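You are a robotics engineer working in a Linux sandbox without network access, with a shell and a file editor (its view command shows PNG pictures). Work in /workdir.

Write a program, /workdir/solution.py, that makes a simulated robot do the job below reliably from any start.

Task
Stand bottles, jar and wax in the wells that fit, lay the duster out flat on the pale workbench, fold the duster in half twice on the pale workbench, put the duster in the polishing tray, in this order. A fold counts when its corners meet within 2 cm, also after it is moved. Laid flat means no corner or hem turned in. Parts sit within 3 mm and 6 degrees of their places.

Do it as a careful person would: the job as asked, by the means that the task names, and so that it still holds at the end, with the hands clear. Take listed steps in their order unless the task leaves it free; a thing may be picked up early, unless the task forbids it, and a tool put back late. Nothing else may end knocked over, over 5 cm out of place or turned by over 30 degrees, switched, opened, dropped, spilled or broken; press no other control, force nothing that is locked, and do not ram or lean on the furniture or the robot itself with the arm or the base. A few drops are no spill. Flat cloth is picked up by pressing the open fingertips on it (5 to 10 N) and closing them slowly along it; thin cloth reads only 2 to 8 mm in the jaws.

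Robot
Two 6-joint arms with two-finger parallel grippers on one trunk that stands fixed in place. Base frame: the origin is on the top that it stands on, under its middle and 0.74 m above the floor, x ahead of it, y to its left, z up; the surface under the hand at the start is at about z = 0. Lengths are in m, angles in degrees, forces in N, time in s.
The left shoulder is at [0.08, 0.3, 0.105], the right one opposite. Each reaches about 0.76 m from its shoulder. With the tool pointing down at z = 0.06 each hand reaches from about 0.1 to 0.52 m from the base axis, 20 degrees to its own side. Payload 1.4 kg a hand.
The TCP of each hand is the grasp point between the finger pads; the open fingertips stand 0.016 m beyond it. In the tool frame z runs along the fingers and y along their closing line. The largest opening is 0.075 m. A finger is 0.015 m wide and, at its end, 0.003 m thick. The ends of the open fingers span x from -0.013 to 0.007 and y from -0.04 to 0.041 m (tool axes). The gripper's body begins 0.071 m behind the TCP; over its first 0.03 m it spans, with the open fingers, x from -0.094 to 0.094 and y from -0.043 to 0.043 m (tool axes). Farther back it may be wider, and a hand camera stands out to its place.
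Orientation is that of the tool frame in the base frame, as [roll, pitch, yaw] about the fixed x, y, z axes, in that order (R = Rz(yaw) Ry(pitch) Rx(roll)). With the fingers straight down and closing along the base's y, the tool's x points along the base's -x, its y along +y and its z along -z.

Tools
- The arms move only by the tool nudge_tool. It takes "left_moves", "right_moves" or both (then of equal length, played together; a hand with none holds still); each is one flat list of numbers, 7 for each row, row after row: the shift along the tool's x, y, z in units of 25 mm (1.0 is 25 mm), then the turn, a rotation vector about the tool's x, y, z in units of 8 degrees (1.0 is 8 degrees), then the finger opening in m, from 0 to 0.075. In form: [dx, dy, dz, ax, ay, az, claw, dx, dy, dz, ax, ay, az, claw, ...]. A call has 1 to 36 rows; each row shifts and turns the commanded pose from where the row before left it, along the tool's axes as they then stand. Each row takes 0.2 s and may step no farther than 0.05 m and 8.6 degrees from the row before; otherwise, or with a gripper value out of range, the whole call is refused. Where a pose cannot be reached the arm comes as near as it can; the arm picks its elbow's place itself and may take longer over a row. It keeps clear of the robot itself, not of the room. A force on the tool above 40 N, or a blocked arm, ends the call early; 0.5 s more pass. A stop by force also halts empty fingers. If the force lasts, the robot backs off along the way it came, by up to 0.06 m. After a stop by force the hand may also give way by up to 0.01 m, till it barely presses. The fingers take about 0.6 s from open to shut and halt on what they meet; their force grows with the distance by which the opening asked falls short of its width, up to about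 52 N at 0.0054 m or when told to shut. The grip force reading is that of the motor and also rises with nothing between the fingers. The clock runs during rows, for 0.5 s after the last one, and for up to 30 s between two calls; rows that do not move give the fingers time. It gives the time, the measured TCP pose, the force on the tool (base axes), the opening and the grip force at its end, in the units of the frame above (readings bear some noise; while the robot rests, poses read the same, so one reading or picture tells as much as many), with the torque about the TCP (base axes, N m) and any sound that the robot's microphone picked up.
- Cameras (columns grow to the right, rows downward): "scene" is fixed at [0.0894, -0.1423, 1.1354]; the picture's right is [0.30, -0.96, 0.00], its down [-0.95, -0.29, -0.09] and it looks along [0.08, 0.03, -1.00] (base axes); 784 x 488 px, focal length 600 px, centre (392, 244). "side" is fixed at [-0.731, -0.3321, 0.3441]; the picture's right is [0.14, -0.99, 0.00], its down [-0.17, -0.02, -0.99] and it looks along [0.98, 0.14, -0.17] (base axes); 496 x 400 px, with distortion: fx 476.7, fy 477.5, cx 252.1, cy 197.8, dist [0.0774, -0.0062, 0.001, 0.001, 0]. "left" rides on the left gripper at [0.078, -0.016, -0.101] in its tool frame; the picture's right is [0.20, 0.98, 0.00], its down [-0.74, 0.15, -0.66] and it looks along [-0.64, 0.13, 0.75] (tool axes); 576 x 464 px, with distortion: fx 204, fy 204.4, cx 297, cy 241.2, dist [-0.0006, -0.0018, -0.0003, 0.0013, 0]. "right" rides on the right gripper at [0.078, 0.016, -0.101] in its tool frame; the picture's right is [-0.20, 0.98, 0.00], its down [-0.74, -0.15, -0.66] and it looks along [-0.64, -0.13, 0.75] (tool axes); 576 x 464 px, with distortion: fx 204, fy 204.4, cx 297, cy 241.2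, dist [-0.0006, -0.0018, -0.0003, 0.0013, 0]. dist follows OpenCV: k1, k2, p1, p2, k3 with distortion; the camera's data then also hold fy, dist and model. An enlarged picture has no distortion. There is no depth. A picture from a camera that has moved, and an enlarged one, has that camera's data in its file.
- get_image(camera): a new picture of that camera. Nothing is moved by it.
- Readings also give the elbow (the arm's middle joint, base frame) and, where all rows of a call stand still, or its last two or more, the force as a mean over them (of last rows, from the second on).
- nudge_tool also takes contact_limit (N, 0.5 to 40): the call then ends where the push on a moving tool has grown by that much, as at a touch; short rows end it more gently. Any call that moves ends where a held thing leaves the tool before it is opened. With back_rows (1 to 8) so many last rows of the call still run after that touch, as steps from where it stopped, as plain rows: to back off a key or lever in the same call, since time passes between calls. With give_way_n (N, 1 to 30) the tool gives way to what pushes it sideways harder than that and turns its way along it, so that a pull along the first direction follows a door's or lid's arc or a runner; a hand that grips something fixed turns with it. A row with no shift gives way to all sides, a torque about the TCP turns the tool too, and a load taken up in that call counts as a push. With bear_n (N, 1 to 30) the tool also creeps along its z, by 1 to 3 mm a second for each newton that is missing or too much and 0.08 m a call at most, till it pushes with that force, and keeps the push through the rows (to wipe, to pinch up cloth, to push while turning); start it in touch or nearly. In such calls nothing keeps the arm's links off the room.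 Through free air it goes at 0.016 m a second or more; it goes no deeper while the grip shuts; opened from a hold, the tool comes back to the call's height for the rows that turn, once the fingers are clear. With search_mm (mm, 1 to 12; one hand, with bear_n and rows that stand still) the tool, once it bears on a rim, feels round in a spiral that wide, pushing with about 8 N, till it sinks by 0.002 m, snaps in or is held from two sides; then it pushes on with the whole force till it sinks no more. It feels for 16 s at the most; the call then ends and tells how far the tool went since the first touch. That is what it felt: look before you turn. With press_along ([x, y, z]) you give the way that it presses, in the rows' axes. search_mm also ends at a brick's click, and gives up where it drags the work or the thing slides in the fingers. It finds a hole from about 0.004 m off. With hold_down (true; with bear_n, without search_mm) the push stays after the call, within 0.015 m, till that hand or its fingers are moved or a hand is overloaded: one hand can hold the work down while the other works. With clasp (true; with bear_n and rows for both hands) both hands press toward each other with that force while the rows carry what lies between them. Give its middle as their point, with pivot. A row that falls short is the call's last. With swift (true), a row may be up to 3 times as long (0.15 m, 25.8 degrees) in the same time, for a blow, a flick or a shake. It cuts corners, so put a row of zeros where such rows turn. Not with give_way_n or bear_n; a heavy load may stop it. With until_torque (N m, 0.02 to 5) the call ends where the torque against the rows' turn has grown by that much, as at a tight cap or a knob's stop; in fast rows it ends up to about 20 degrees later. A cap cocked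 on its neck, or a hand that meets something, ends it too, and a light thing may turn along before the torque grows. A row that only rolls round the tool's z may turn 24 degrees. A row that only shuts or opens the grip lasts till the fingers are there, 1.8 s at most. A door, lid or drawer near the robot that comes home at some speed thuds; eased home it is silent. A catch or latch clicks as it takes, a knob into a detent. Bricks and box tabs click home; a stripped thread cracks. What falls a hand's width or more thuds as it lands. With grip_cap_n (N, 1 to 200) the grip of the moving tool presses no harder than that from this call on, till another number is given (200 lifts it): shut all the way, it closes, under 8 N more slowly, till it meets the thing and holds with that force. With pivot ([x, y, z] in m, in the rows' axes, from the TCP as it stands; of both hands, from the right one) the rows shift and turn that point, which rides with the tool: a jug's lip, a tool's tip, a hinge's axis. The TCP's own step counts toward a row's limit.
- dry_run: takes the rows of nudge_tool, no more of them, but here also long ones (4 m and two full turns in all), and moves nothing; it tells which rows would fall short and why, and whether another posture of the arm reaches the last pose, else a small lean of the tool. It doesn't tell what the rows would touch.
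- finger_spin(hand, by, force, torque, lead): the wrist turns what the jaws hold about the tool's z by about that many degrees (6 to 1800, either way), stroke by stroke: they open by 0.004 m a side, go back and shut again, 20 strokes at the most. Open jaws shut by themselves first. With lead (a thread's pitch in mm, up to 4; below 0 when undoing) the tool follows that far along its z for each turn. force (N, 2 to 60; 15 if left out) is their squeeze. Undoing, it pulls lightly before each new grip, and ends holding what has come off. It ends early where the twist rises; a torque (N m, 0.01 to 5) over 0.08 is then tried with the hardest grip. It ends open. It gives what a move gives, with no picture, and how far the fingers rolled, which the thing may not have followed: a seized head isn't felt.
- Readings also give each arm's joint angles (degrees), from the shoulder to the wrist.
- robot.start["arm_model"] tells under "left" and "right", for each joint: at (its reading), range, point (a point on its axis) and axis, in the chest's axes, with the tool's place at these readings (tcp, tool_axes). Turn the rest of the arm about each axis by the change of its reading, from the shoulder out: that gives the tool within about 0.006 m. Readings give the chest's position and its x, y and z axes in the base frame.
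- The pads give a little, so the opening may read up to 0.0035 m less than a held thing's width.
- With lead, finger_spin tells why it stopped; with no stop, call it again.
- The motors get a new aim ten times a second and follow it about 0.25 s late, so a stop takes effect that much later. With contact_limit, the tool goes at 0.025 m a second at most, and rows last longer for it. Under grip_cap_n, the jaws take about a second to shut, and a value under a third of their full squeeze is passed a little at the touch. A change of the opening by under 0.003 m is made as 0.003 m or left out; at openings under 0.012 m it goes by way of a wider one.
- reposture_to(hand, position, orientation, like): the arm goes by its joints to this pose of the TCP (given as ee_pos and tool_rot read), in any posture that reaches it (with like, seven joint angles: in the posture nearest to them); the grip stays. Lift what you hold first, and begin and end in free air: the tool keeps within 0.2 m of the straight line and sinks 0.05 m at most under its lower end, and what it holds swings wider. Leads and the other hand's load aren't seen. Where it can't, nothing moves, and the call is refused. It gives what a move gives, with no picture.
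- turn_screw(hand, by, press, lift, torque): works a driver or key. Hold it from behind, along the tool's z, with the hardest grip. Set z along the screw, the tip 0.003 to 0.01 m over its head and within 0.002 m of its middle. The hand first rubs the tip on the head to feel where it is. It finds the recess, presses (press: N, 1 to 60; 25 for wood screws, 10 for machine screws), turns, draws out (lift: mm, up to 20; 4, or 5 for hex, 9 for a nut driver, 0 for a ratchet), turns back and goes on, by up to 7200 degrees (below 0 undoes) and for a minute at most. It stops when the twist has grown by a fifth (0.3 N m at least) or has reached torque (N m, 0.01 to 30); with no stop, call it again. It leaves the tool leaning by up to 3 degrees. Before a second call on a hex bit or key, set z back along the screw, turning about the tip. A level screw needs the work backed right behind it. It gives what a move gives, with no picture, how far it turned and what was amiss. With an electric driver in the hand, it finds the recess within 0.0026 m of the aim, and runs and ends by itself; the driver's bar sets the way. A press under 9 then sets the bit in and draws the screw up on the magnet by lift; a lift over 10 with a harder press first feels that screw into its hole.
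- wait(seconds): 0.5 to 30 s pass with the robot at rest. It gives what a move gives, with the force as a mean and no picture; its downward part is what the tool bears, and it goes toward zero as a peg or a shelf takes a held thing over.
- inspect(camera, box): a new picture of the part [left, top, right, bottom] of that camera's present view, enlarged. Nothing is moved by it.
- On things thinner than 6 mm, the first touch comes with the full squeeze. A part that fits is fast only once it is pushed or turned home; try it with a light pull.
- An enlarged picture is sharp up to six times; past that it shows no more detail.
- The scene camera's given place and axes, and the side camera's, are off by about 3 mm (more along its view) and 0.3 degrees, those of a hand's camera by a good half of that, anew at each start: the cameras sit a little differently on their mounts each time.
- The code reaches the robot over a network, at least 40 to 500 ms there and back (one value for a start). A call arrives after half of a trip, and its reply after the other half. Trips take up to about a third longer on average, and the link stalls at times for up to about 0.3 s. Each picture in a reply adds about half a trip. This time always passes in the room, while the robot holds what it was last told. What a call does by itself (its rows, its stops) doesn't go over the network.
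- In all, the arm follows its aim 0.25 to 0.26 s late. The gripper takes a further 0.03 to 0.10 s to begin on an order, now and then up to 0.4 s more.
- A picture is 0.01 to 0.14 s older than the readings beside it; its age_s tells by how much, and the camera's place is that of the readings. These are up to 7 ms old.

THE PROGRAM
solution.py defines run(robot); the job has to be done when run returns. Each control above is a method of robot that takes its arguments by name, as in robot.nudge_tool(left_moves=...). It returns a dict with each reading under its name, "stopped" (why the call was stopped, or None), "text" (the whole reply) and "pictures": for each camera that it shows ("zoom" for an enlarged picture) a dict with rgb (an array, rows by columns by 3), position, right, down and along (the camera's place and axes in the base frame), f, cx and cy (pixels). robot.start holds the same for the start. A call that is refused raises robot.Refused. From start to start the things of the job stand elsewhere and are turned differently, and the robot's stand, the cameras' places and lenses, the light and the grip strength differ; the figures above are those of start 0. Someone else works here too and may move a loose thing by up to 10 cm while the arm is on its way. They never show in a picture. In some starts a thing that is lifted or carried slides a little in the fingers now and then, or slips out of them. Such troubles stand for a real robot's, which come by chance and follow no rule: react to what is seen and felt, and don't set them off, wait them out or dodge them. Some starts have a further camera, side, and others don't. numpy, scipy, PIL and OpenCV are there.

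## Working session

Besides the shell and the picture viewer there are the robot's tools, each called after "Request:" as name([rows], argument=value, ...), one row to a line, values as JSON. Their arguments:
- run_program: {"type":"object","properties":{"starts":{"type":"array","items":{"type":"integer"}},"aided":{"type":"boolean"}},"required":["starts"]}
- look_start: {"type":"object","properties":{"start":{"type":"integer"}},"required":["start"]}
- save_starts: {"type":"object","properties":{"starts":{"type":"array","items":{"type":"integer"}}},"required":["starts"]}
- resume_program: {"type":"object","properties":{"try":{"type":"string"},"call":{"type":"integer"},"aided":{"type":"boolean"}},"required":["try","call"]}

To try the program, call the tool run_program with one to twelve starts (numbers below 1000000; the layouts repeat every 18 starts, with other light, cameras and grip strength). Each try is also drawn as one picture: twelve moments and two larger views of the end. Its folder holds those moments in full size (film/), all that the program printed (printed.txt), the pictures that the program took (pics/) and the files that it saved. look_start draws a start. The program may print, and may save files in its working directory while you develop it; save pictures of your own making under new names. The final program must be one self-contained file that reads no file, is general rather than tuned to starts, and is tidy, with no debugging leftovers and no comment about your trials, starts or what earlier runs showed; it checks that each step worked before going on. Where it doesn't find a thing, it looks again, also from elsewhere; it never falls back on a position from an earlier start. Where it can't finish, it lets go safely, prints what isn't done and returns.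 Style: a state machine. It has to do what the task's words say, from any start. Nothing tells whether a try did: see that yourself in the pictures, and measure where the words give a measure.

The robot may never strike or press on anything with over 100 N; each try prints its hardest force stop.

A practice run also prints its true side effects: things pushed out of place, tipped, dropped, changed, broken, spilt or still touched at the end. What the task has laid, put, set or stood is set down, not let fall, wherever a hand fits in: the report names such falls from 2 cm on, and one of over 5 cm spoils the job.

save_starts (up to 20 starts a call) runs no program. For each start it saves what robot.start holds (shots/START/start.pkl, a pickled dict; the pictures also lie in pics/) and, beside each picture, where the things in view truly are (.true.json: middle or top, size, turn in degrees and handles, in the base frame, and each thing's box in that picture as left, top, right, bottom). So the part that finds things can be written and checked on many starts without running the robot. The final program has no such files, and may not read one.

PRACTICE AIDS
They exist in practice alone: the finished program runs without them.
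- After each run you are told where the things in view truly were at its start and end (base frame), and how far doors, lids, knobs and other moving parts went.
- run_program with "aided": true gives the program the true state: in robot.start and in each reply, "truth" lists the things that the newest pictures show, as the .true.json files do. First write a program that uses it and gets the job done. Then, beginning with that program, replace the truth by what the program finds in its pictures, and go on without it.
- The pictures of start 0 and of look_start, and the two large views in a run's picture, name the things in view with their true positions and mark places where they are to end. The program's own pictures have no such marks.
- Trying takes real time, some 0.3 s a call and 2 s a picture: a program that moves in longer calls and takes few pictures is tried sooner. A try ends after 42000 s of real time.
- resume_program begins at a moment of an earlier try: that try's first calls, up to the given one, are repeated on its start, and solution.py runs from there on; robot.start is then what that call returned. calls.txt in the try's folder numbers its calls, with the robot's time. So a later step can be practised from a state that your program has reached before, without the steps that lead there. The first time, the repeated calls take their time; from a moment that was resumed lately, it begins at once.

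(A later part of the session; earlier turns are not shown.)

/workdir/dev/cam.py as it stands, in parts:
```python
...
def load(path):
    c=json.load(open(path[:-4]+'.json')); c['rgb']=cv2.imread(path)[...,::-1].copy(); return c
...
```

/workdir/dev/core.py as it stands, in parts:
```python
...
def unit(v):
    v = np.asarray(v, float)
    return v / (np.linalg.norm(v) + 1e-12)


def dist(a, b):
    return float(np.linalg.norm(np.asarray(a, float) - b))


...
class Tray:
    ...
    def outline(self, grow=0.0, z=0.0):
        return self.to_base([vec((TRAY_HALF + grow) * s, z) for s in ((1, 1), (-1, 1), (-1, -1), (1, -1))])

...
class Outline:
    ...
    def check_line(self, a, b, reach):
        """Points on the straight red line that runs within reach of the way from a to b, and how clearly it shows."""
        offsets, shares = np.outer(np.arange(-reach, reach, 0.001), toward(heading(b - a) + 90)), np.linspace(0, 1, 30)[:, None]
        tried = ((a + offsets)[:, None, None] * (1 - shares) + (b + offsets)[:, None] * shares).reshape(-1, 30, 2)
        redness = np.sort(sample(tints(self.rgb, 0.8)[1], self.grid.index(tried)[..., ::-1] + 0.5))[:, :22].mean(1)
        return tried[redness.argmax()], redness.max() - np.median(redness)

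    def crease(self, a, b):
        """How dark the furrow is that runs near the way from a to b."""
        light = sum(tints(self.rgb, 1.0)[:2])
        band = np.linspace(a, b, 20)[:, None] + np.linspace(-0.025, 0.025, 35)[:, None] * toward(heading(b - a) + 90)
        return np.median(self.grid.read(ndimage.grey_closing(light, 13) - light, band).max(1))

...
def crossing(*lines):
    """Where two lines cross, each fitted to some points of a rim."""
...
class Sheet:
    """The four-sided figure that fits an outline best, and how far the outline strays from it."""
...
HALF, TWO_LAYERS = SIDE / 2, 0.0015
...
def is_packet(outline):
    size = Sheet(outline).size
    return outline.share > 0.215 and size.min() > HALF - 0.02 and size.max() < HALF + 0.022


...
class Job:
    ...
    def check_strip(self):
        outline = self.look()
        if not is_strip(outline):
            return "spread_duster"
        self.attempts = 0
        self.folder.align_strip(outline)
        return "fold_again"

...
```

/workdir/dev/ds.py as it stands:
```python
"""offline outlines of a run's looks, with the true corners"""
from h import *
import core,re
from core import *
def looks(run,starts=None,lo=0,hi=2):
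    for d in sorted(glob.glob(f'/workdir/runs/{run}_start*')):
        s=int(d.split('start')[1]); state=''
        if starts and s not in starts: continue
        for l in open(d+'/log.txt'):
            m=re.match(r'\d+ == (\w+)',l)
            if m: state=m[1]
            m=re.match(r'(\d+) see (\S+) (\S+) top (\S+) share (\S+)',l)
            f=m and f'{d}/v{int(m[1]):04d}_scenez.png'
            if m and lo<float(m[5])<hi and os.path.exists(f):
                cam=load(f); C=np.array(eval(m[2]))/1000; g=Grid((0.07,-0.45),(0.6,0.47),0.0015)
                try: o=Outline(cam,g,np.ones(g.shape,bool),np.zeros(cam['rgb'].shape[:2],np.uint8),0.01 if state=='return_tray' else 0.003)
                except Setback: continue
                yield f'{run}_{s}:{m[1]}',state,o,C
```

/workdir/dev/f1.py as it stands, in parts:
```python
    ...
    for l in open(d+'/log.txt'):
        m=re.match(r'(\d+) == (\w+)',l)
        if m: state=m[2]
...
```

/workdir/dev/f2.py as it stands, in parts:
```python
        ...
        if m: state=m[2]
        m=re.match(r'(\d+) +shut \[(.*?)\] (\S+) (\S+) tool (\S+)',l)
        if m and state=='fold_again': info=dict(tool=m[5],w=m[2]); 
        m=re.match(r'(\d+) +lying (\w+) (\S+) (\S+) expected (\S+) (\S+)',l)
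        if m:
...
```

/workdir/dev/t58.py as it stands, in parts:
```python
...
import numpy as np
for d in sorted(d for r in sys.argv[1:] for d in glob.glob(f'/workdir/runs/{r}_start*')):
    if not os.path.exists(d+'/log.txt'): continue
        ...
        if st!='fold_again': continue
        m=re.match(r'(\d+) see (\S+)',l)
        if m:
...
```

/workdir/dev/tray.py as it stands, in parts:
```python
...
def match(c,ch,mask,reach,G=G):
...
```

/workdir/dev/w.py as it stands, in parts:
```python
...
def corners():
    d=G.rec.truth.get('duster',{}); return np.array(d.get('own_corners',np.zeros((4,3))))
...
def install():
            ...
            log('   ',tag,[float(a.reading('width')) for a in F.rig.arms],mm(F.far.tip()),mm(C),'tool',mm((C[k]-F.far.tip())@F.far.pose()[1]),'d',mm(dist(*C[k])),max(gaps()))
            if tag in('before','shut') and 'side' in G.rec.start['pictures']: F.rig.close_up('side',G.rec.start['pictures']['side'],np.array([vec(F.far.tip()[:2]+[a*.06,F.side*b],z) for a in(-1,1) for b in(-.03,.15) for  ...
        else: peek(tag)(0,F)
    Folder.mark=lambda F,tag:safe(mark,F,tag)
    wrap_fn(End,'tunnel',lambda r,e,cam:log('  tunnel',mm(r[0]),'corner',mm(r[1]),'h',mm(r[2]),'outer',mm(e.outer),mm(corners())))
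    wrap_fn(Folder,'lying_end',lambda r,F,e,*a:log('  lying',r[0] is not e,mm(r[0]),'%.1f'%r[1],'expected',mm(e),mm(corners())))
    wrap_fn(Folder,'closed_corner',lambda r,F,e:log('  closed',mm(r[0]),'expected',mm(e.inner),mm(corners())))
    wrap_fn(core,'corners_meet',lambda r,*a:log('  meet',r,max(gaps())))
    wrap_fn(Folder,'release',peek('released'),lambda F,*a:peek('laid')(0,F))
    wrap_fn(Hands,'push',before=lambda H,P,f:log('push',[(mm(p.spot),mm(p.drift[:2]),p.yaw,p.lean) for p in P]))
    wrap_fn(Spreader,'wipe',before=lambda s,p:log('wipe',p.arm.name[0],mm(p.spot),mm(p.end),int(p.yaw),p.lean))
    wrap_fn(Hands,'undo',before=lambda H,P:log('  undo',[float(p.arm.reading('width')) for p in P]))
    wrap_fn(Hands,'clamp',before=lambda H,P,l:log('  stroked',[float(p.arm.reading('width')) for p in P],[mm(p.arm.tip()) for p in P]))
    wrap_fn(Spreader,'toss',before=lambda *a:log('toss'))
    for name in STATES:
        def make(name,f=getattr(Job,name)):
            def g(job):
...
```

```bash
cd /workdir; cat > dev/t61.py <<'E'
from ds import *
import sys
P=[(n,s,o,C) for run in sys.argv[1:] for n,s,o,C in looks(run,lo=0.2,hi=0.33) if s in('press_fold','stow_duster','check_tray','return_tray')]
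pickle.dump(P,open('/tmp/packets148.pkl','wb'))
E
cat > dev/t62.py <<'E'
from ds import *
def nums(outline,side):
    sheet = Sheet(outline)
    k = np.argmax(sheet.corners @ (1, side))
    corner, hems, cl = sheet.corners[k], [], []
    for u, v in itertools.permutations([unit(sheet.corners[k - j] - corner) for j in (1, 3)]):
        line, clearness = outline.check_line(corner + HALF / 2 * u + 0.028 * v, corner + HALF / 2 * u + 0.11 * v, 0.026)
        cl.append(clearness)
        hems.append(line - (HALF / 2 - 0.001) * u)
    bend = sheet.corners[np.argmax(sheet.corners @ (1, -side))] - sheet.middle
    return corner,crossing(*hems),cl,outline.crease(sheet.middle + 0.7 * bend, sheet.middle + 0.1 * bend),sheet
if __name__=='__main__':
  for f in('/tmp/packets.pkl','/tmp/packets148.pkl'):
    for name,state,o,C in pickle.load(open(f,'rb')):
        if not C.any(): continue
        side=1 if C[:,1].mean()>o.middle[1] else -1
        c,x,cl,cr,s=nums(o,side); g=max(dist(a,b) for a in C for b in C)
        top=C[C[:,2].argmax()]
        mm=lambda a:np.rint(1000*a).astype(int)
        print(name,state[:4],'gap %d'%(1000*g),'cross',mm((x-c)*[1,side]),'%.1f'%(1000*dist(x,c)),'top',mm((top[:2]-c)*[1,side]),'cl',np.round(cl,3),'cr %.3f'%cr,mm(np.sort(s.size)),'pk',int(is_packet(o)),'st %d'%(1000*s.stray),'z',mm(np.sort(C[:,2])))
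E
dev/py dev/t61.py 148; dev/py dev/t62.py; for s in 54 59 64; do grep "==" runs/148_start$s/log.txt | tail -1; done
```

```text
106_9:433  gap 39 cross [ -4 -26] 26.6 top [-11 -41] cl [0.089 0.079] cr 0.038 [183 203] pk 0 st 14 z [ 1  2 13 21]
108_9:392 brin gap 211 cross [6 4] 7.7 top [-150 -150] cl [0.091 0.087] cr 0.090 [178 183] pk 1 st 9 z [1 2 5 8]
111_9:448  gap 33 cross [  9 -20] 21.6 top [  1 -30] cl [0.091 0.079] cr 0.081 [178 185] pk 1 st 5 z [ 1  2  4 19]
112_9:417 brin gap 32 cross [  1 -21] 21.2 top [ -6 -28] cl [0.092 0.083] cr 0.041 [183 188] pk 1 st 8 z [ 1  1  2 21]
113_9:419 brin gap 23 cross [-11  -5] 12.3 top [-19 -11] cl [0.092 0.076] cr 0.044 [177 179] pk 1 st 3 z [ 1  2  4 15]
114_9:412 brin gap 227 cross [  6 -10] 11.9 top [-182 -138] cl [0.049 0.066] cr 0.132 [179 191] pk 1 st 4 z [ 1  5 14 19]
117_9:392 brin gap 17 cross [-5 -9] 10.7 top [-13 -13] cl [0.088 0.086] cr 0.046 [177 179] pk 1 st 3 z [ 1  2  3 13]
117_9:402 brin gap 18 cross [-6 -9] 11.0 top [-13 -13] cl [0.087 0.087] cr 0.048 [177 180] pk 1 st 3 z [ 1  2  3 13]
117_9:464 retu gap 28 cross [-15 -16] 21.9 top [-21 -20] cl [0.097 0.093] cr 0.057 [178 180] pk 1 st 8 z [ 7  8  9 17]
117_9:479 retu gap 26 cross [-21  -7] 21.9 top [-28  -5] cl [0.1   0.096] cr 0.063 [179 179] pk 1 st 7 z [ 7  8 10 17]
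118_9:439 retu gap 21 cross [ -3 -16] 16.1 top [ -8 -23] cl [0.094 0.093] cr 0.054 [178 181] pk 1 st 8 z [ 7  8  9 18]
119_9:414 stow gap 17 cross [ -5 -10] 11.0 top [-11 -13] cl [0.087 0.087] cr 0.047 [177 181] pk 1 st 3 z [ 1  2  3 13]
119_9:425 stow gap 17 cross [ -6 -10] 11.0 top [-11 -13] cl [0.089 0.088] cr 0.043 [178 180] pk 1 st 3 z [ 1  1  3 13]
120_20:391 stow gap 21 cross [ -2 -14] 14.0 top [ -9 -12] cl [0.097 0.082] cr 0.040 [180 183] pk 1 st 3 z [ 1  1  2 10]
120_20:399 stow gap 21 cross [ -2 -14] 14.4 top [-10 -12] cl [0.103 0.091] cr 0.045 [180 183] pk 1 st 2 z [1 1 2 9]
120_20:428 stow gap 27 cross [ -4 -20] 20.4 top [-10 -19] cl [0.1   0.091] cr 0.045 [181 182] pk 1 st 8 z [ 1  1  2 12]
120_20:455 stow gap 31 cross [ -2 -22] 22.1 top [ -8 -23] cl [0.103 0.088] cr 0.066 [180 183] pk 1 st 4 z [ 1  1  2 12]
120_20:463 stow gap 30 cross [ -4 -21] 21.1 top [-10 -22] cl [0.095 0.092] cr 0.061 [180 184] pk 1 st 6 z [ 1  1  2 12]
120_20:490 stow gap 40 cross [  0 -26] 26.1 top [-10 -33] cl [0.043 0.085] cr 0.056 [180 184] pk 1 st 11 z [ 1  1  3 12]
120_20:518 retu gap 55 cross [ 7 42] 42.5 top [-11 -47] cl [0.003 0.083] cr 0.048 [182 195] pk 1 st 14 z [ 7  8  9 16]
120_21:402 stow gap 26 cross [-2 -3] 4.1 top [  2 -10] cl [0.095 0.088] cr 0.038 [178 180] pk 1 st 3 z [ 1  1  3 20]
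120_21:411 stow gap 25 cross [-1 -3] 3.4 top [ 2 -9] cl [0.097 0.088] cr 0.042 [178 180] pk 1 st 3 z [ 1  1  3 19]
120_21:439 retu gap 23 cross [ 0 -2] 2.3 top [  7 -10] cl [0.089 0.09 ] cr 0.068 [168 181] pk 1 st 7 z [ 7  8  9 24]
120_25:581 stow gap 27 cross [-19 -12] 22.8 top [ -9 -15] cl [0.083 0.087] cr 0.029 [180 189] pk 1 st 16 z [ 1  1  8 19]
120_26:476 stow gap 8 cross [ 2 -7] 7.1 top [-8 -3] cl [0.078 0.079] cr 0.029 [178 182] pk 1 st 4 z [1 2 2 4]
120_26:486 stow gap 9 cross [ 2 -7] 7.0 top [-7 -4] cl [0.074 0.078] cr 0.033 [178 181] pk 1 st 4 z [1 2 2 5]
120_26:513 retu gap 35 cross [ -2 -29] 29.2 top [ -7 -30] cl [0.062 0.094] cr 0.066 [187 191] pk 1 st 18 z [ 7  8  9 12]
120_28:688 stow gap 237 cross [0 2] 2.4 top [-204 -120] cl [0.071 0.082] cr 0.232 [182 188] pk 1 st 7 z [ 2  5  7 12]
120_28:698 stow gap 236 cross [1 6] 6.0 top [-204 -114] cl [0.076 0.08 ] cr 0.138 [180 186] pk 1 st 9 z [ 2  4  7 12]
120_28:729 retu gap 239 cross [ -3 -17] 17.0 top [-188 -168] cl [0.082 0.086] cr 0.145 [182 204] pk 0 st 17 z [10 12 12 18]
124_9:411  gap 18 cross [ -4 -10] 10.9 top [-11 -14] cl [0.088 0.084] cr 0.060 [177 178] pk 1 st 3 z [ 1  2  2 13]
124_9:436  gap 19 cross [-7 -7] 10.0 top [-13 -12] cl [0.082 0.089] cr 0.062 [164 176] pk 1 st 9 z [ 1  2  3 13]
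124_9:462 stow gap 23 cross [-11  -7] 12.9 top [-17 -14] cl [0.084 0.091] cr 0.060 [167 177] pk 1 st 7 z [ 1  2  3 13]
126_9:415  gap 22 cross [20  0] 20.2 top [-160  -19] cl [0.084 0.069] cr 0.035 [177 180] pk 1 st 4 z [ 1  2  3 13]
126_9:422  gap 23 cross [20 -1] 19.9 top [-160  -11] cl [0.08  0.069] cr 0.040 [177 180] pk 1 st 4 z [ 1  2  3 13]
133_9:410  gap 18 cross [ -6 -10] 11.6 top [-12 -14] cl [0.09  0.085] cr 0.057 [175 180] pk 1 st 4 z [ 1  2  3 13]
134_9:410 stow gap 18 cross [-6 -9] 10.5 top [-12 -14] cl [0.092 0.086] cr 0.058 [175 178] pk 1 st 4 z [ 1  2  3 13]
143_18:876 stow gap 12 cross [ 1 -4] 4.5 top [-4 -1] cl [0.09  0.094] cr 0.034 [178 188] pk 1 st 4 z [1 1 8 9]
143_18:884 stow gap 12 cross [ 2 -4] 4.9 top [-6 -1] cl [0.09  0.095] cr 0.039 [179 189] pk 1 st 4 z [1 1 8 8]
143_18:917 retu gap 13 cross [ 1 -1] 1.7 top [-5  2] cl [0.087 0.084] cr 0.119 [177 188] pk 1 st 27 z [ 7  8 12 14]
143_20:486 stow gap 10 cross [  3 -12] 12.8 top [-9 -4] cl [0.095 0.096] cr 0.039 [179 182] pk 1 st 6 z [1 2 6 8]
143_20:496 stow gap 10 cross [  3 -13] 13.1 top [-9 -4] cl [0.1   0.096] cr 0.042 [179 181] pk 1 st 7 z [1 2 6 7]
143_20:530 fetc gap 6 cross [-1 -6] 6.3 top [-10   6] cl [0.091 0.096] cr 0.024 [178 179] pk 1 st 7 z [ 7  8 10 12]
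143_21:584 stow gap 199 cross [-4  4] 5.8 top [-162 -101] cl [0.046 0.024] cr 0.140 [179 184] pk 1 st 6 z [1 1 3 5]
143_21:595 stow gap 198 cross [0 4] 4.0 top [-132 -136] cl [0.04  0.023] cr 0.143 [179 183] pk 1 st 7 z [1 1 3 5]
143_21:630 fetc gap 182 cross [0 2] 2.4 top [-147  -95] cl [0.022 0.016] cr 0.154 [175 180] pk 1 st 7 z [ 7  8  9 10]
143_35:472 stow gap 13 cross [-2  4] 4.5 top [-6  1] cl [0.053 0.077] cr 0.034 [178 180] pk 1 st 4 z [ 1  2  7 10]
143_35:482 stow gap 12 cross [0 1] 0.8 top [-4  0] cl [0.066 0.081] cr 0.034 [177 178] pk 1 st 4 z [1 2 2 6]
143_35:517 fetc gap 9 cross [1 2] 2.2 top [-2  0] cl [0.083 0.093] cr 0.024 [182 182] pk 1 st 5 z [ 7  8  8 13]
148_44:459 pres gap 23 cross [-10 -23] 25.1 top [ -8 -23] cl [0.083 0.08 ] cr 0.059 [182 186] pk 1 st 13 z [1 1 2 7]
148_44:468 stow gap 22 cross [ -4 -22] 22.3 top [ -2 -22] cl [0.08  0.076] cr 0.051 [180 182] pk 1 st 7 z [1 1 2 8]
148_45:541 pres gap 25 cross [-7 -7] 9.8 top [  2 -12] cl [0.092 0.093] cr 0.031 [179 182] pk 1 st 10 z [ 1  1  7 12]
148_45:550 stow gap 25 cross [-6 -5] 7.8 top [  3 -12] cl [0.092 0.091] cr 0.032 [180 182] pk 1 st 10 z [ 1  1  6 12]
148_45:560 stow gap 24 cross [-5 -5] 7.2 top [  4 -11] cl [0.094 0.094] cr 0.029 [179 182] pk 1 st 10 z [ 1  1  6 11]
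148_45:571 stow gap 25 cross [-5 -5] 7.1 top [  6 -12] cl [0.095 0.093] cr 0.027 [178 182] pk 1 st 10 z [ 1  1  6 11]
148_45:604 chec gap 22 cross [-11   3] 11.7 top [ 2 -8] cl [0.088 0.093] cr 0.024 [184 186] pk 1 st 9 z [ 7  7 12 18]
148_54:632 pres gap 214 cross [-5  9] 9.9 top [-172 -124] cl [0.09  0.081] cr 0.125 [181 196] pk 1 st 16 z [ 1  6 11 28]
148_54:645 stow gap 212 cross [-5  8] 9.2 top [-170 -122] cl [0.088 0.083] cr 0.113 [180 194] pk 1 st 14 z [ 1  6 11 26]
148_55:607 pres gap 11 cross [ 0 -8] 8.0 top [-3 -4] cl [0.082 0.082] cr 0.033 [177 178] pk 1 st 3 z [ 1  9 10 12]
148_55:619 stow gap 12 cross [ 0 -8] 8.0 top [-3 -4] cl [0.082 0.079] cr 0.034 [178 179] pk 1 st 2 z [ 1  9 10 12]
148_55:629 stow gap 11 cross [ 1 -8] 8.4 top [-4 -6] cl [0.084 0.078] cr 0.034 [177 179] pk 1 st 2 z [ 1  9  9 12]
148_55:664 stow gap 14 cross [-10 -15] 18.5 top [-9 -6] cl [0.064 0.071] cr 0.050 [176 177] pk 1 st 8 z [ 1  7 10 10]
148_57:497 pres gap 13 cross [-10 -11] 14.8 top [-9 -5] cl [0.094 0.093] cr 0.042 [179 180] pk 1 st 4 z [1 2 2 4]
148_57:509 stow gap 13 cross [-10 -11] 15.0 top [-9 -6] cl [0.094 0.091] cr 0.042 [179 179] pk 1 st 4 z [1 2 2 4]
148_58:500 pres gap 34 cross [-29   3] 28.7 top [-28   5] cl [0.079 0.062] cr 0.057 [176 184] pk 1 st 17 z [1 4 5 6]
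148_58:512 stow gap 35 cross [-30   4] 30.1 top [-29   5] cl [0.071 0.068] cr 0.044 [175 185] pk 1 st 17 z [1 4 4 6]
148_58:826 pres gap 24 cross [-3  8] 8.3 top [-14   7] cl [0.027 0.058] cr 0.039 [173 183] pk 1 st 12 z [1 1 4 7]
148_58:838 stow gap 21 cross [-2  3] 3.7 top [-11   5] cl [0.038 0.059] cr 0.041 [174 182] pk 1 st 10 z [1 1 3 7]
148_58:849 stow gap 20 cross [-3  2] 3.4 top [-8  2] cl [0.045 0.066] cr 0.035 [174 182] pk 1 st 8 z [1 1 3 8]
148_58:886 chec gap 20 cross [-12   3] 12.8 top [-18   4] cl [0.092 0.09 ] cr 0.032 [180 187] pk 1 st 11 z [ 7  7 13 15]
148_59:466 pres gap 14 cross [ -2 -11] 11.4 top [  1 -15] cl [0.087 0.085] cr 0.029 [180 180] pk 1 st 2 z [1 1 2 4]
148_59:477 stow gap 14 cross [ -2 -11] 11.4 top [  0 -15] cl [0.085 0.085] cr 0.029 [179 180] pk 1 st 2 z [1 1 2 4]
148_59:486 stow gap 14 cross [  1 -13] 13.1 top [  3 -17] cl [0.09  0.088] cr 0.029 [178 180] pk 1 st 2 z [1 1 2 4]
148_59:520 chec gap 10 cross [-4 -4] 6.0 top [-2 -8] cl [0.085 0.087] cr 0.032 [179 184] pk 1 st 6 z [ 7  8  8 10]
148_59:862 pres gap 9 cross [ 2 -4] 4.7 top [-3 -2] cl [0.087 0.086] cr 0.029 [178 178] pk 1 st 2 z [1 2 7 7]
148_59:874 stow gap 9 cross [ 2 -6] 6.0 top [-3 -2] cl [0.088 0.087] cr 0.031 [178 178] pk 1 st 2 z [1 2 7 7]
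148_59:882 stow gap 9 cross [ 3 -6] 6.7 top [ 1 -8] cl [0.093 0.093] cr 0.031 [178 178] pk 1 st 2 z [1 2 5 6]
148_59:919 chec gap 6 cross [-2 -1] 2.1 top [-2  0] cl [0.085 0.091] cr 0.035 [178 182] pk 1 st 8 z [ 7  8  9 10]
148_59:921 retu gap 6 cross [-1 -2] 1.8 top [-2 -4] cl [0.085 0.09 ] cr 0.035 [177 182] pk 1 st 7 z [ 7  8  9 10]
148_59:939 retu gap 6 cross [ 3 -1] 3.3 top [-167   32] cl [0.09  0.095] cr 0.039 [177 179] pk 1 st 5 z [ 7  8  9 10]
148_60:482 pres gap 11 cross [-3  0] 3.4 top [-6 -7] cl [0.1   0.096] cr 0.031 [179 180] pk 1 st 4 z [ 1  3  3 10]
148_60:493 stow gap 11 cross [-3  0] 3.4 top [-6 -6] cl [0.1   0.096] cr 0.029 [179 180] pk 1 st 4 z [ 1  3  3 10]
148_60:504 stow gap 10 cross [-2 -3] 3.5 top [-4 -7] cl [0.099 0.095] cr 0.027 [177 180] pk 1 st 3 z [ 1  3  3 10]
148_60:536 chec gap 12 cross [-15   3] 15.5 top [-14   0] cl [0.093 0.093] cr 0.028 [182 184] pk 1 st 10 z [ 7 10 12 15]
985 == spread_duster t=2072 wall 4166 cpu 70
937 == return_tray t=1842 wall 4201 cpu 67
811 == spread_duster t=1860 wall 3729 cpu 58
```

```bash
cd /workdir; python3 dev/f2.py 148; python3 dev/sq.py 148 44,45,54,55,56,57,58,59,60,61,64,65
```

```text
148_start44 459 pres run [ 3 21 -2] along [ 2 -7 -7] z [1 2 1 7] gap 23 [[-14,-1,-13],[-10,1,-23]] T[[-3,6],[-4,2]] -1.0 [177,189,176,157] s14
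148_start44 468 stow run [  3  12 -10] along [ 2 -2 -3] z [1 1 2 8] gap 22 [178,184,175,162] s7
148_start45 541 pres run [-10   9  -7] along [ -4 -17 -12] z [ 1 12  1  7] gap 25 [[-13,-2,-19],[-9,-1,-31]] T[[-4,2],[0,14]] -3.0 [172,173,183,178] s11
148_start45 550 stow run [-10   9  -7] along [ -3 -17 -12] z [ 1 12  1  6] gap 25 [172,172,182,179] s11
148_start45 604 chec run [-9  7  1] along [ -4 -16 -13] z [ 7 18  7 12] gap 22 [168,179,186,172] s9
148_start54 632 pres run [  -5    7 -127] along [  -3  -10 -171] z [ 1 11  6 28] gap 214 [[-4,-2,-24],[16,25,21]] T[[-2,-1],[0,-8]] 1.0 [191,176,188,177] s17
148_start54 645 stow run [  -5    7 -126] along [  -3  -10 -169] z [ 1 11  6 26] gap 212 [186,175,190,177] s15
148_start55 607 pres run [-3 -7  1] along [0 1 0] z [ 1  9 10 12] gap 11 [[-7,-5,-28],[-8,-3,-34]] T[[6,6],[17,16]] -4.0 [177,172,175,176] s4
148_start55 619 stow run [-3 -8  1] along [0 2 0] z [ 1  9 10 12] gap 12 [176,173,174,175] s3
148_start57 497 pres run [-1  7 -4] along [ 5 -3 -8] z [1 2 2 4] gap 13 [[-15,3,-16],[-8,4,-24]] T[[3,1],[-3,4]] -3.0 [176,177,177,178] s6
148_start57 509 stow run [-1  7 -5] along [ 5 -3 -8] z [1 2 2 4] gap 13 [176,177,177,177] s6
148_start58 500 pres run [-7 16 17] along [ -2 -16 -27] z [1 4 5 6] gap 34 [[-8,-1,-23],[-8,-1,-23]] T[[-4,-2],[0,6]] -3.0 [178,175,181,170] s17
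148_start58 512 stow run [-7 16 18] along [ -2 -16 -27] z [1 4 4 6] gap 35 [177,174,183,170] s17
148_start58 826 pres run [-3 13 15] along [ -1 -20 -15] z [1 1 4 7] gap 24 [[3,-1,-21],[-6,-2,-26]] T[[0,1],[0,-2]] -3.0 [179,172,173,155] s12
148_start58 838 stow run [-3 11 12] along [ -1 -17 -12] z [1 1 3 7] gap 21 [178,173,174,157] s11
148_start58 886 chec run [-2  8 11] along [ -1 -18 -15] z [ 7  7 13 15] gap 20 [172,177,187,175] s10
148_start59 466 pres run [-3  7 -7] along [-1  6  3] z [1 2 1 4] gap 14 [[-21,-6,-9],[-23,-5,-24]] T[[-1,7],[1,20]] 2.0 [175,176,178,176] s3
148_start59 477 stow run [-3  6 -8] along [-2  5  2] z [1 2 1 4] gap 14 [175,176,178,175] s2
148_start59 520 chec run [-3  6 -1] along [-1  4 -1] z [ 7  8  8 10] gap 10 [173,180,175,174] s6
148_start59 862 pres run [-4 -4  0] along [ 0 -4 -7] z [1 2 7 7] gap 9 [[-12,-5,-31],[-18,-5,-29]] T[[-4,3],[-3,8]] -2.0 [178,176,170,174] s3
148_start59 874 stow run [-4 -4  0] along [ 0 -4 -7] z [1 2 7 7] gap 9 [177,176,171,174] s3
148_start59 919 chec run [-2  2  3] along [-1 -4 -5] z [ 7  8 10  9] gap 6 [173,177,174,178] s7
148_start60 482 pres run [-2  8  4] along [ 2 -4 -4] z [ 1  3  3 10] gap 11 [[-4,-3,-25],[0,-2,-27]] T[[3,8],[7,12]] 0.0 [177,175,175,176] s5
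148_start60 493 stow run [-2  8  4] along [ 2 -4 -4] z [ 1  3  3 10] gap 11 [176,176,175,176] s5
148_start60 536 chec run [-1  6  6] along [ 2 -7 -8] z [ 7 12 10 15] gap 12 [167,178,185,174] s11
## 44 <park> <fetch> 189:.13 T 205:.27 i19 228:.44 i21 256:.63 i33 282:.88 h G34 309:.85 O33 329:.61 h G31 352:.97[348,351,346,351]s9z9 <fold> <check> 371:.49 <fold2> 380:.49[354,174,354,176]s6g[5,8] <fold2> 400:.49[176,353,174,353]s5g[4,5] <press> 459:.24[177,189,176,157]s14g23 <stow> 468:.24[178,184,175,162]s7g22 REJ 469:.24 T G26 513:.29 i34 538:.46 i24 562:.51 i24 584:.64 G26 609:.74 O29 631:.53 G33 656:.93[351,330,347,331]s19z7 X(pinch took no) 678:.92[333,354,337,338]s11z7 G33 703:.93[351,338,345,327]s12z6 X(pinch took no) 725:.90 G33 751:.93[352,339,347,328]s13z6 O33 773:.53 h G32 796:.94[344,352,353,337]s20z10 W 807:.96[351,344,351,353]s25z10 O30 829:.54 G33
## 45 <park> <fetch> 196:.24 T 213:.19 T 229:.18 i27 259:.60 i22 282:.63 i26 306:.85 O33 327:.55 h G33 351:.94[347,349,348,335]s9z3 W 365:.95[347,348,348,338]s10z3 h O33 387:.57 h G32 411:.94[339,348,344,342]s14z13 W W 435:.94[340,349,343,342]s10z11 <fold> <check> 454:.48 <fold2> 464:.48[170,349,173,355]s3g[10,18] <fold2> 485:.48[175,349,170,354]s3g[8,17] <press> 541:.25[172,173,183,178]s11g25 <stow> 550:.25[172,172,182,179]s11g25 <stow> 560:.25[172,174,182,178]s10g24 <stow> 571:.25[172,173,181,178]s11g25 <TRAY> 604:.25[168,179,186,172]s9g22 <return> REDO <fetch> 606:.24 T 624:.29 i24 G28 674:.38 X(pinch took no) G26 720:.40 G31 745:.34 i37 773:.44 i25 797:.71 i27 820:.73 G27
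## 54 <park> <fetch> 261:.17 T 277:.30 i23 301:.39 i26 326:.65 i32 347:.87 i25 373:.73 O30 395:.75 h G33 418:.94[327,351,348,352]s10z3 W 427:.94[328,351,348,352]s9z3 O33 448:.71 h G32 473:.88 O32 495:.73 h G32 518:.96[353,346,352,339]s11z11 <fold> <check> 534:.50 <fold2> 545:.49[356,175,350,173]s3g[11,39] X(fingers did not) <fold2> 579:.49[354,173,355,175]s6g[12,34] <press> 632:.26[191,176,188,177]s17g214 <stow> 645:.26[186,175,190,177]s15g212 REJ 646:.26 i12 670:.19 i13 694:.23 i35 724:.60 i29 748:.82 h G31 772:.84 i23 794:.82 O31 815:.71 h G32 840:.96[350,348,344,353]s9z14 <fold> <check> 858:.49 <fold2> 867:.50[355,176,356,174]s8g[2,9] <fold2> 890:.50[355,174,352,178]s7g[1,7] <fold2> 911:.50[354,175,354,178]s8g[1,7] <fold2> 932:.50[354,175,354,177]s7g[1,6] <fold2> 940:.49[354,177,350,174]s8g[1,7] <fold2> 963:.50[358,175,352,176]s6g[1,6] <fold2> 985:.49[354,175,353,176]s7g[1,6]
## 55 <park> <fetch> 210:.15 T 225:.20 i22 248:.44 i27 271:.68 i32 295:.78 h G34 325:.88 G26 364:.83 G28 O33 422:.39 h G33 455:.98[347,350,353,355]s14z2 W 469:.98[347,350,352,355]s14z2 O33 491:.30 h G33 526:.94[347,338,348,335]s11z5 <fold> 527:.94[347,339,348,335]s10z5 <check> 543:.50 <fold2> 552:.49[175,352,175,355]s7g[3,20] <press> 607:.24[177,172,175,176]s4g11 <stow> 619:.25[176,173,174,175]s3g12 <stow> 629:.25[174,175,175,175]s3g11 X(fingers did not) <stow> 664:.23[159,163,183,178]s8g14 REJ 665:.23 i14 690:.44 i24 712:.69 i31 736:.64 G30 769:.66 i27
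## 56 <park> <fetch> 198:.20 T 214:.25 i28 236:.58 i26 260:.79 O34 282:.68 h G32 308:.98[354,351,356,348]s12z21 W 320:.98[354,351,355,347]s6z17 <fold> 321:.98[354,351,356,347]s6z17 <check> 338:.50 <fold2> 347:.50[359,174,357,176]s4g[5,7] <fold2> 367:.50[357,177,355,175]s4g[3,6] <fold2> 389:.50[357,178,354,174]s4g[5,6] <fold2> 408:.50[356,178,353,174]s4g[5,6] <fold2> 418:.50[176,349,176,356]s4g[4,6] <fold2> 439:.50[177,353,174,357]s3g[4,9] <fold2> 460:.50[177,352,175,357]s4g[4,9] 462:.50 i34 484:.88 O33 504:.63 h G33 530:.97[341,357,351,352]s7z7 <fold> <check> 548:.50 <fold2> 557:.50[356,175,354,175]s5g[4,5] <fold2> 578:.50[178,356,173,356]s5g[5,5] <fold2> 598:.50[178,353,173,358]s5g[5,5] <fold2> 619:.50[177,354,174,356]s4g[5,5] <fold2> 628:.49[173,354,179,354]s6g[4,6] <fold2> 648:.50[177,355,173,357]s4g[5,5] <fold2> 669:.50[177,354,174,357]s4g[3,4] 671:.50 i33 690:.51 h G33 715:.47 h G32 738:.59 G37 763:.45 i20 786:.68 i28
## 57 <park> <fetch> 208:.16 T 225:.19 i24 250:.32 i25 275:.56 i34 300:.88 O33 322:.74 h G32 344:.97[345,352,350,354]s7z8 <fold> <check> 363:.50 <fold2> 373:.49[354,172,356,177]s5g[4,8] <fold2> 413:.49[354,171,357,176]s5g[5,7] X(fingers did not) <fold2> 446:.49[353,173,358,175]s6g[5,11] <press> 497:.25[176,177,177,178]s6g13 <stow> 509:.25[176,177,177,177]s6g13 REJ 510:.25 i13 535:.38 T 552:.18 i12 578:.21 i22 605:.61 X(pinch took no) G28 652:.92[320,347,353,344]s23z3 G28 679:.93[328,350,357,339]s11z2 O32 702:.66 h G33 727:.97[350,351,353,344]s7z6 <fold> <check> 746:.50 <fold2> 758:.49[354,177,354,172]s5g[2,2] X(fingers did not) <fold2> 792:.49[356,177,351,173]s5g[2,3] X(fingers did not) <fold2> 828:.49[355,177,351,173]s5g[1,2] <fold2> 850:.49[354,178,353,173]s4g[2,3] <fold2> 858:.49[176,346,176,354]s3g[2,3] X(fingers did not) <fold2> 889:.49[176,349,174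,356]s4g[1,3] X(fingers did not) <fold2> 923:.49[179,351,171,355]s5g[3,4]
## 58 <park> <fetch> 240:.07 T 256:.26 G30 284:.43 i24 309:.77 O31 330:.65 h G32 353:.97[353,351,348,347]s9z2 W h O31 383:.53 G32 406:.98[354,352,347,355]s22z15 W 415:.98[354,352,347,355]s6z8 <fold> <check> 433:.49 <fold2> 444:.49[173,352,175,351]s4g[8,13] <press> 500:.24[178,175,181,170]s17g34 <stow> 512:.24[177,174,183,170]s17g35 REJ 513:.24 i12 536:.20 i29 566:.50 i28 589:.79 O31 610:.62 h G31 634:.96[349,352,346,347]s17z5 h X(pinch took no) 653:.96[354,351,341,350]s17z9 h X(pinch took no) 673:.92[358,348,322,351]s19z15 W 683:.94[357,345,337,351]s21z18 h O32 701:.56 h G33 726:.97[351,351,348,352]s13z17 <fold> <check> 744:.49 <fold2> 753:.49[173,351,176,354]s6g[7,19] <fold2> 773:.49[176,349,174,354]s4g[8,18] <press> 826:.23[179,172,173,155]s12g24 <stow> 838:.23[178,173,174,157]s11g21 <stow> 849:.23[157,178,174,172]s9g20 <TRAY> 886:.25[172,177,187,175]s10g20 REJ <park>
## 59 <park> <fetch> 196:.21 T 213:.17 i31 242:.57 i27 266:.75 O35 X(duster slipped out) 289:.47 h G30 322:.97[345,356,353,346]s17z16 O32 345:.43 h G33 378:.97[346,353,351,346]s11z1 <fold> <check> 395:.50 <fold2> 407:.49[175,352,176,356]s5g[4,12](part) <press> 466:.25[175,176,178,176]s3g14 <stow> 477:.25[175,176,178,175]s2g14 <stow> 486:.25[174,177,178,173]s2g14 <TRAY> 520:.25[173,180,175,174]s6g10 <return> REDO <fetch> 522:.24 T 542:.27 i25 568:.41 i30 592:.56 i26 615:.64 G29 642:.83 X(pinch took no) 660:.82 O32 681:.56 i16 704:.61 G29 730:.97[349,348,352,350]s11z4 <fold> <check> 749:.49 <fold2> 761:.49[172,349,176,356]s3g[3,5](part) <fold2> 783:.49[175,350,174,353]s3g[3,6](part) <fold2> 803:.49[177,349,174,353]s3g[4,6] <press> 862:.24[178,176,170,174]s3g9 <stow> 874:.24[177,176,171,174]s3g9 <stow> 882:.25[176,173,175,176]s3g9 <TRAY>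 919:.25[173,177,174,178]s7g6 <return> 921:.25[173,176,174,179]s8g6 <return> 939:.24[174,176,173,173]s5g6
## 60 <park> <fetch> 183:.16 T 198:.23 X(pinch took no) 217:.26 X(pinch took no) G29 263:.55 i33 286:.89 O34 311:.69(part) h G33 339:.99[356,352,353,350]s9z1(part) W h O32 378:.64(part) h G32 403:.97[345,352,345,355]s8z16 <fold> <check> 420:.50 <fold2> 429:.50[176,354,174,358]s7g[5,14] <press> 482:.25[177,175,175,176]s5g11 <stow> 493:.25[176,176,175,176]s5g11 <stow> 504:.25[177,175,177,174]s3g10 <TRAY> 536:.25[167,178,185,174]s11g12 REJ <park> <fetch> 539:.24 T 557:.23 i22 581:.27 i25 606:.29 i19 630:.30 i20 653:.25 i20 677:.23 i25 701:.28 G36 728:.48 G36 751:.52 i33 774:.89 h G33
## 61 <park> <fetch> 193:.18 T 208:.19 G27 239:.30 G31 267:.32 G37 293:.44 i35 320:.43 X(pinch took no) G30 367:.56 G32 392:.68 i33 416:.88 O30 438:.77 h G33 464:.93[340,347,339,342]s9z8 W 475:.93[343,348,338,341]s8z8 X(pinch took no) 494:.91[347,347,344,324]s8z8 G27 521:.95[344,345,351,340]s9z6 W h O32 553:.63 G30 577:.94[340,351,352,337]s17z18 W 589:.95[346,353,350,338]s14z18 h X(pinch took no) 609:.93[349,332,349,345]s16z18 W 621:.94[348,340,350,342]s14z18 <fold> 622:.94[348,340,350,342]s15z18 <check> 640:.48 i33 664:.88 h G33 688:.85 h G32 713:.90 O32 736:.76 G30
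## 64 <park> <fetch> 183:.19 T 201:.25 i26 228:.41 i29 253:.71 O30 274:.53 G29 299:.74 i27 322:.67 i30 346:.72 O31 367:.55 G31 396:.89 X(pinch took no) 418:.85 X(pinch took no) 439:.82 G28 464:.89 X(pinch took no) 486:.85 G30 512:.88 G29 538:.86 i27 562:.73 O29 585:.57 G29 612:.90 G28 641:.93[353,344,326,353]s17z7 h O32 662:.53 i22 685:.80 G27 713:.93[359,345,340,345]s40z7 X(pinch took no) 735:.87 O30 757:.63 G28 783:.96[352,357,344,351]s33z20 W 793:.96[353,357,344,351]s35z20 O28
## 65 <park> <fetch> 182:.21 T 197:.15 i20 224:.30 i37 250:.48 i29 272:.72 i27 295:.69 i23 318:.56 i26 341:.76 i27 363:.72 O28 384:.53 G28 409:.87 G32 436:.82 O34 456:.62 h G31 482:.95[334,355,345,352]s12z13 W 492:.95[333,355,347,353]s13z8 h O32 514:.50 G34 537:.99[355,350,354,354]s12z5 <fold> <check> 553:.50 <fold2> 565:.49[353,175,356,172]s5g[4,15] <fold2> 585:.49[352,177,354,173]s4g[6,15] X(fingers did not) <fold2> 619:.49[354,176,353,173]s3g[3,15] X(fingers did not) <fold2> 657:.50[355,175,355,174]s3g[3,15] <fold2> 665:.49[174,349,176,352]s3g[3,15] <fold2> 687:.49[177,353,173,355]s3g[3,15] X(fingers did not) <fold2> 728:.49[356,178,348,173]s6g[3,15] 730:.49 i34 h G32 777:.53 h G32
```

```bash
cd /workdir; cat > dev/f3s.py <<'E'
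"""fold 2: where the held corners are against the far fingertip and the lying corner, step by step (along, run)"""
import sys,re,glob,os
import numpy as np
for d in sorted(d for r in sys.argv[1:] for d in glob.glob(f'/workdir/runs/{r}_start*')):
    state=''; I={}
    for l in open(d+'/log.txt'):
        m=re.match(r'(\d+) == (\w+)',l)
        if m: state=m[2]
        if state not in('fold_again','press_fold'): continue
        m=re.match(r'(\d+) +shut \[(.*?)\] (\S+) (\S+) tool',l)
        if m: I={'shut':(np.array(eval(m[3])),np.array(eval(m[4])))}
        m=re.match(r'(\d+) +(hem|raised|laid|released) \[(.*?)\] \[(.*?)\] (\S+)',l)
        if m: I[m[2]]=(np.array(eval('['+m[4].replace("'","")+']')),np.array(eval(m[5]))); I['n'+m[2]]=m[1]
        m=re.match(r'(\d+) +lying (\w+) (\S+) (\S+) expected (\S+) (\S+)',l)
        if m: I['seen']=np.array(eval(m[3])); I['yaw']=float(m[4])
        m=re.match(r'(\d+) see (\S+) ',l)
        if m and state=='press_fold' and 'released' in I:
            C=I['raised'][1]; o=np.argsort(C[:,2]); low,hi=o[:2],o[2:]; side=np.sign(C[low,1].mean()-C[hi,1].mean()); far=int(side>0); S=np.array([1,side,1])
            f=lambda a:str((np.rint(a*S[:a.shape[-1]])).astype(int).tolist()).replace(' ','')
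            print(d[14:],I['nlaid'],'side',side,'yaw',I['yaw']*side,'seen',f(I['seen']),'low',f(C[low]))
            print('   shut  tip',f(I['shut'][0]),'held-tip',f(I['shut'][1][hi]-I['shut'][0]))
            for k in('hem','raised','laid','released'):
                T,C=I[k]; print('  ',k.ljust(6)[:6],'tip',f(T[far]),'near-far',f(T[1-far]-T[far]),'held-tip',f(C[hi]-T[far]),*(['held-low',f(C[hi]-C[low[0]]),'low',f(C[low[0]])] if k[0]=='l' or k=='released' else []))
            I={}
E
python3 dev/f3s.py 148
```

```text
148_start44 454 side 1.0 yaw -1.0 seen [344,73] low [[347,67,1],[348,71,1]]
   shut  tip [332,82,43] held-tip [[14,-11,6],[10,-19,12]]
   hem    tip [331,81,19] near-far [-142,4,-9] held-tip [[12,-9,6],[8,-18,12]]
   raised tip [328,-176,159] near-far [-146,6,-11] held-tip [[11,-4,13],[6,-5,22]]
   laid   tip [333,47,13] near-far [-146,-4,-5] held-tip [[13,-3,11],[9,-3,20]] held-low [[-1,-26,23],[-5,-26,32]] low [347,70,1]
   releas tip [337,108,52] near-far [-155,-3,-1] held-tip [[-1,-28,-45],[-1,-5,-51]] held-low [[-7,-2,6],[-7,21,0]] low [343,82,1]
148_start45 536 side 1.0 yaw -3.0 seen [371,75] low [[375,73,1],[371,61,14]]
   shut  tip [337,85,44] held-tip [[13,-17,8],[9,-27,15]]
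   hem    tip [336,85,19] near-far [-142,2,-9] held-tip [[13,-17,9],[9,-26,15]]
   raised tip [332,-174,161] near-far [-148,4,-13] held-tip [[10,-5,16],[1,-7,25]]
   laid   tip [359,49,13] near-far [-148,4,-4] held-tip [[13,-3,16],[5,-2,26]] held-low [[-1,-36,28],[-9,-35,38]] low [373,82,1]
   releas tip [366,111,53] near-far [-155,0,-1] held-tip [[-4,-21,-46],[-8,-5,-52]] held-low [[-12,-6,6],[-16,10,0]] low [374,96,1]
148_start54 627 side -1.0 yaw -1.0 seen [349,81] low [[351,80,1],[349,73,11]]
   shut  tip [329,84,44] held-tip [[-16,7,-32],[4,-20,14]]
   hem    tip [328,85,20] near-far [-149,11,-10] held-tip [[-27,1,-10],[2,-20,14]]
   raised tip [325,-174,161] near-far [-150,4,-10] held-tip [[-113,18,-130],[3,-1,25]]
   laid   tip [339,58,12] near-far [-149,-6,-4] held-tip [[-131,-123,17],[7,3,26]] held-low [[-145,-153,28],[-7,-27,37]] low [353,88,1]
   releas tip [344,117,53] near-far [-157,-5,-2] held-tip [[-164,-138,-25],[-1,-7,-47]] held-low [[-173,-124,27],[-10,7,5]] low [353,103,1]
148_start55 602 side 1.0 yaw -4.0 seen [352,59] low [[346,53,1],[335,43,14]]
   shut  tip [315,91,38] held-tip [[6,-27,10],[7,-31,14]]
   hem    tip [314,91,20] near-far [-142,4,-11] held-tip [[5,-28,9],[7,-31,12]]
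   raised tip [308,-178,160] near-far [-145,8,-11] held-tip [[3,-8,29],[2,-8,31]]
   laid   tip [336,30,19] near-far [-142,9,-10] held-tip [[9,-5,27],[8,-5,28]] held-low [[1,-40,45],[0,-40,46]] low [344,65,1]
   releas tip [348,95,53] near-far [-154,3,1] held-tip [[-3,-29,-43],[-4,-21,-41]] held-low [[1,-7,9],[0,1,11]] low [344,73,1]
148_start57 492 side 1.0 yaw -3.0 seen [383,76] low [[380,75,1],[386,72,2]]
   shut  tip [348,77,43] held-tip [[15,-12,10],[9,-19,15]]
   hem    tip [347,77,20] near-far [-138,-6,-9] held-tip [[13,-11,10],[8,-19,15]]
   raised tip [345,-175,160] near-far [-145,5,-9] held-tip [[10,-2,19],[3,-3,25]]
   laid   tip [371,51,13] near-far [-144,1,-5] held-tip [[14,1,19],[8,1,26]] held-low [[7,-33,31],[1,-33,38]] low [378,85,1]
   releas tip [378,112,55] near-far [-154,-2,-4] held-tip [[-8,-16,-51],[-3,-5,-53]] held-low [[-8,-4,3],[-3,7,1]] low [378,100,1]
148_start58 495 side 1.0 yaw -3.0 seen [335,58] low [[339,60,1],[335,52,12]]
   shut  tip [310,91,37] held-tip [[7,-21,10],[7,-21,11]]
   hem    tip [304,90,19] near-far [-141,12,-10] held-tip [[6,-20,10],[6,-21,11]]
   raised tip [306,-176,160] near-far [-147,6,-10] held-tip [[1,-1,27],[1,-1,27]]
   laid   tip [320,33,14] near-far [-143,2,-6] held-tip [[8,2,25],[8,3,25]] held-low [[-11,-27,38],[-11,-26,38]] low [339,62,1]
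   releas tip [329,96,53] near-far [-151,-1,-2] held-tip [[-15,-5,-47],[-4,-6,-48]] held-low [[-26,18,5],[-15,17,4]] low [340,73,1]
148_start58 821 side 1.0 yaw -3.0 seen [345,59] low [[345,58,1],[345,61,7]]
   shut  tip [324,86,36] held-tip [[-3,-18,10],[6,-23,12]]
   hem    tip [320,86,22] near-far [-145,3,-12] held-tip [[-4,-18,7],[5,-22,9]]
   raised tip [322,-177,160] near-far [-151,8,-8] held-tip [[-9,-1,23],[-2,-2,30]]
   laid   tip [333,36,16] near-far [-148,0,-5] held-tip [[-3,2,22],[6,2,28]] held-low [[-19,-19,37],[-10,-19,43]] low [349,57,1]
   releas tip [339,97,56] near-far [-156,0,-4] held-tip [[-7,-22,-52],[-2,-20,-49]] held-low [[-18,17,3],[-13,19,6]] low [350,58,1]
148_start59 461 side 1.0 yaw 2.0 seen [314,71] low [[315,64,1],[313,51,3]]
   shut  tip [316,89,35] held-tip [[20,-13,0],[21,-25,8]]
   hem    tip [311,88,21] near-far [-140,11,-13] held-tip [[19,-11,-1],[20,-23,7]]
   raised tip [308,-175,161] near-far [-140,4,-10] held-tip [[16,-5,11],[16,-6,23]]
   laid   tip [303,46,15] near-far [-141,-14,-6] held-tip [[20,-4,4],[23,-3,16]] held-low [[12,-29,18],[15,-28,30]] low [311,71,1]
   releas tip [307,108,55] near-far [-155,-16,-3] held-tip [[11,-39,-51],[14,-25,-54]] held-low [[3,-7,3],[6,7,0]] low [315,76,1]
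148_start59 857 side 1.0 yaw -2.0 seen [382,69] low [[386,66,1],[385,61,2]]
   shut  tip [339,71,38] held-tip [[12,-29,11],[18,-27,10]]
   hem    tip [337,71,20] near-far [-140,-2,-11] held-tip [[11,-29,11],[17,-27,10]]
   raised tip [336,-176,161] near-far [-152,8,-12] held-tip [[4,-9,27],[12,-10,28]]
   laid   tip [367,40,18] near-far [-149,3,-10] held-tip [[11,-6,26],[19,-7,27]] held-low [[-3,-48,43],[5,-49,44]] low [381,82,1]
   releas tip [375,105,56] near-far [-155,-1,-2] held-tip [[5,-6,-49],[8,-10,-49]] held-low [[-7,0,6],[-4,-4,6]] low [387,99,1]
148_start60 477 side 1.0 yaw 0.0 seen [335,64] low [[332,56,2],[328,52,16]]
   shut  tip [324,97,42] held-tip [[-1,-24,12],[3,-23,10]]
   hem    tip [323,98,20] near-far [-148,7,-11] held-tip [[-2,-24,12],[3,-23,11]]
   raised tip [320,-175,160] near-far [-151,5,-10] held-tip [[-4,-8,25],[0,-9,25]]
   laid   tip [326,39,13] near-far [-148,-8,-4] held-tip [[1,-4,24],[6,-4,24]] held-low [[-3,-31,36],[2,-31,36]] low [330,66,1]
   releas tip [329,100,54] near-far [-155,-8,-3] held-tip [[-1,-13,-51],[-1,-17,-44]] held-low [[-4,8,2],[-4,4,9]] low [332,79,1]
```

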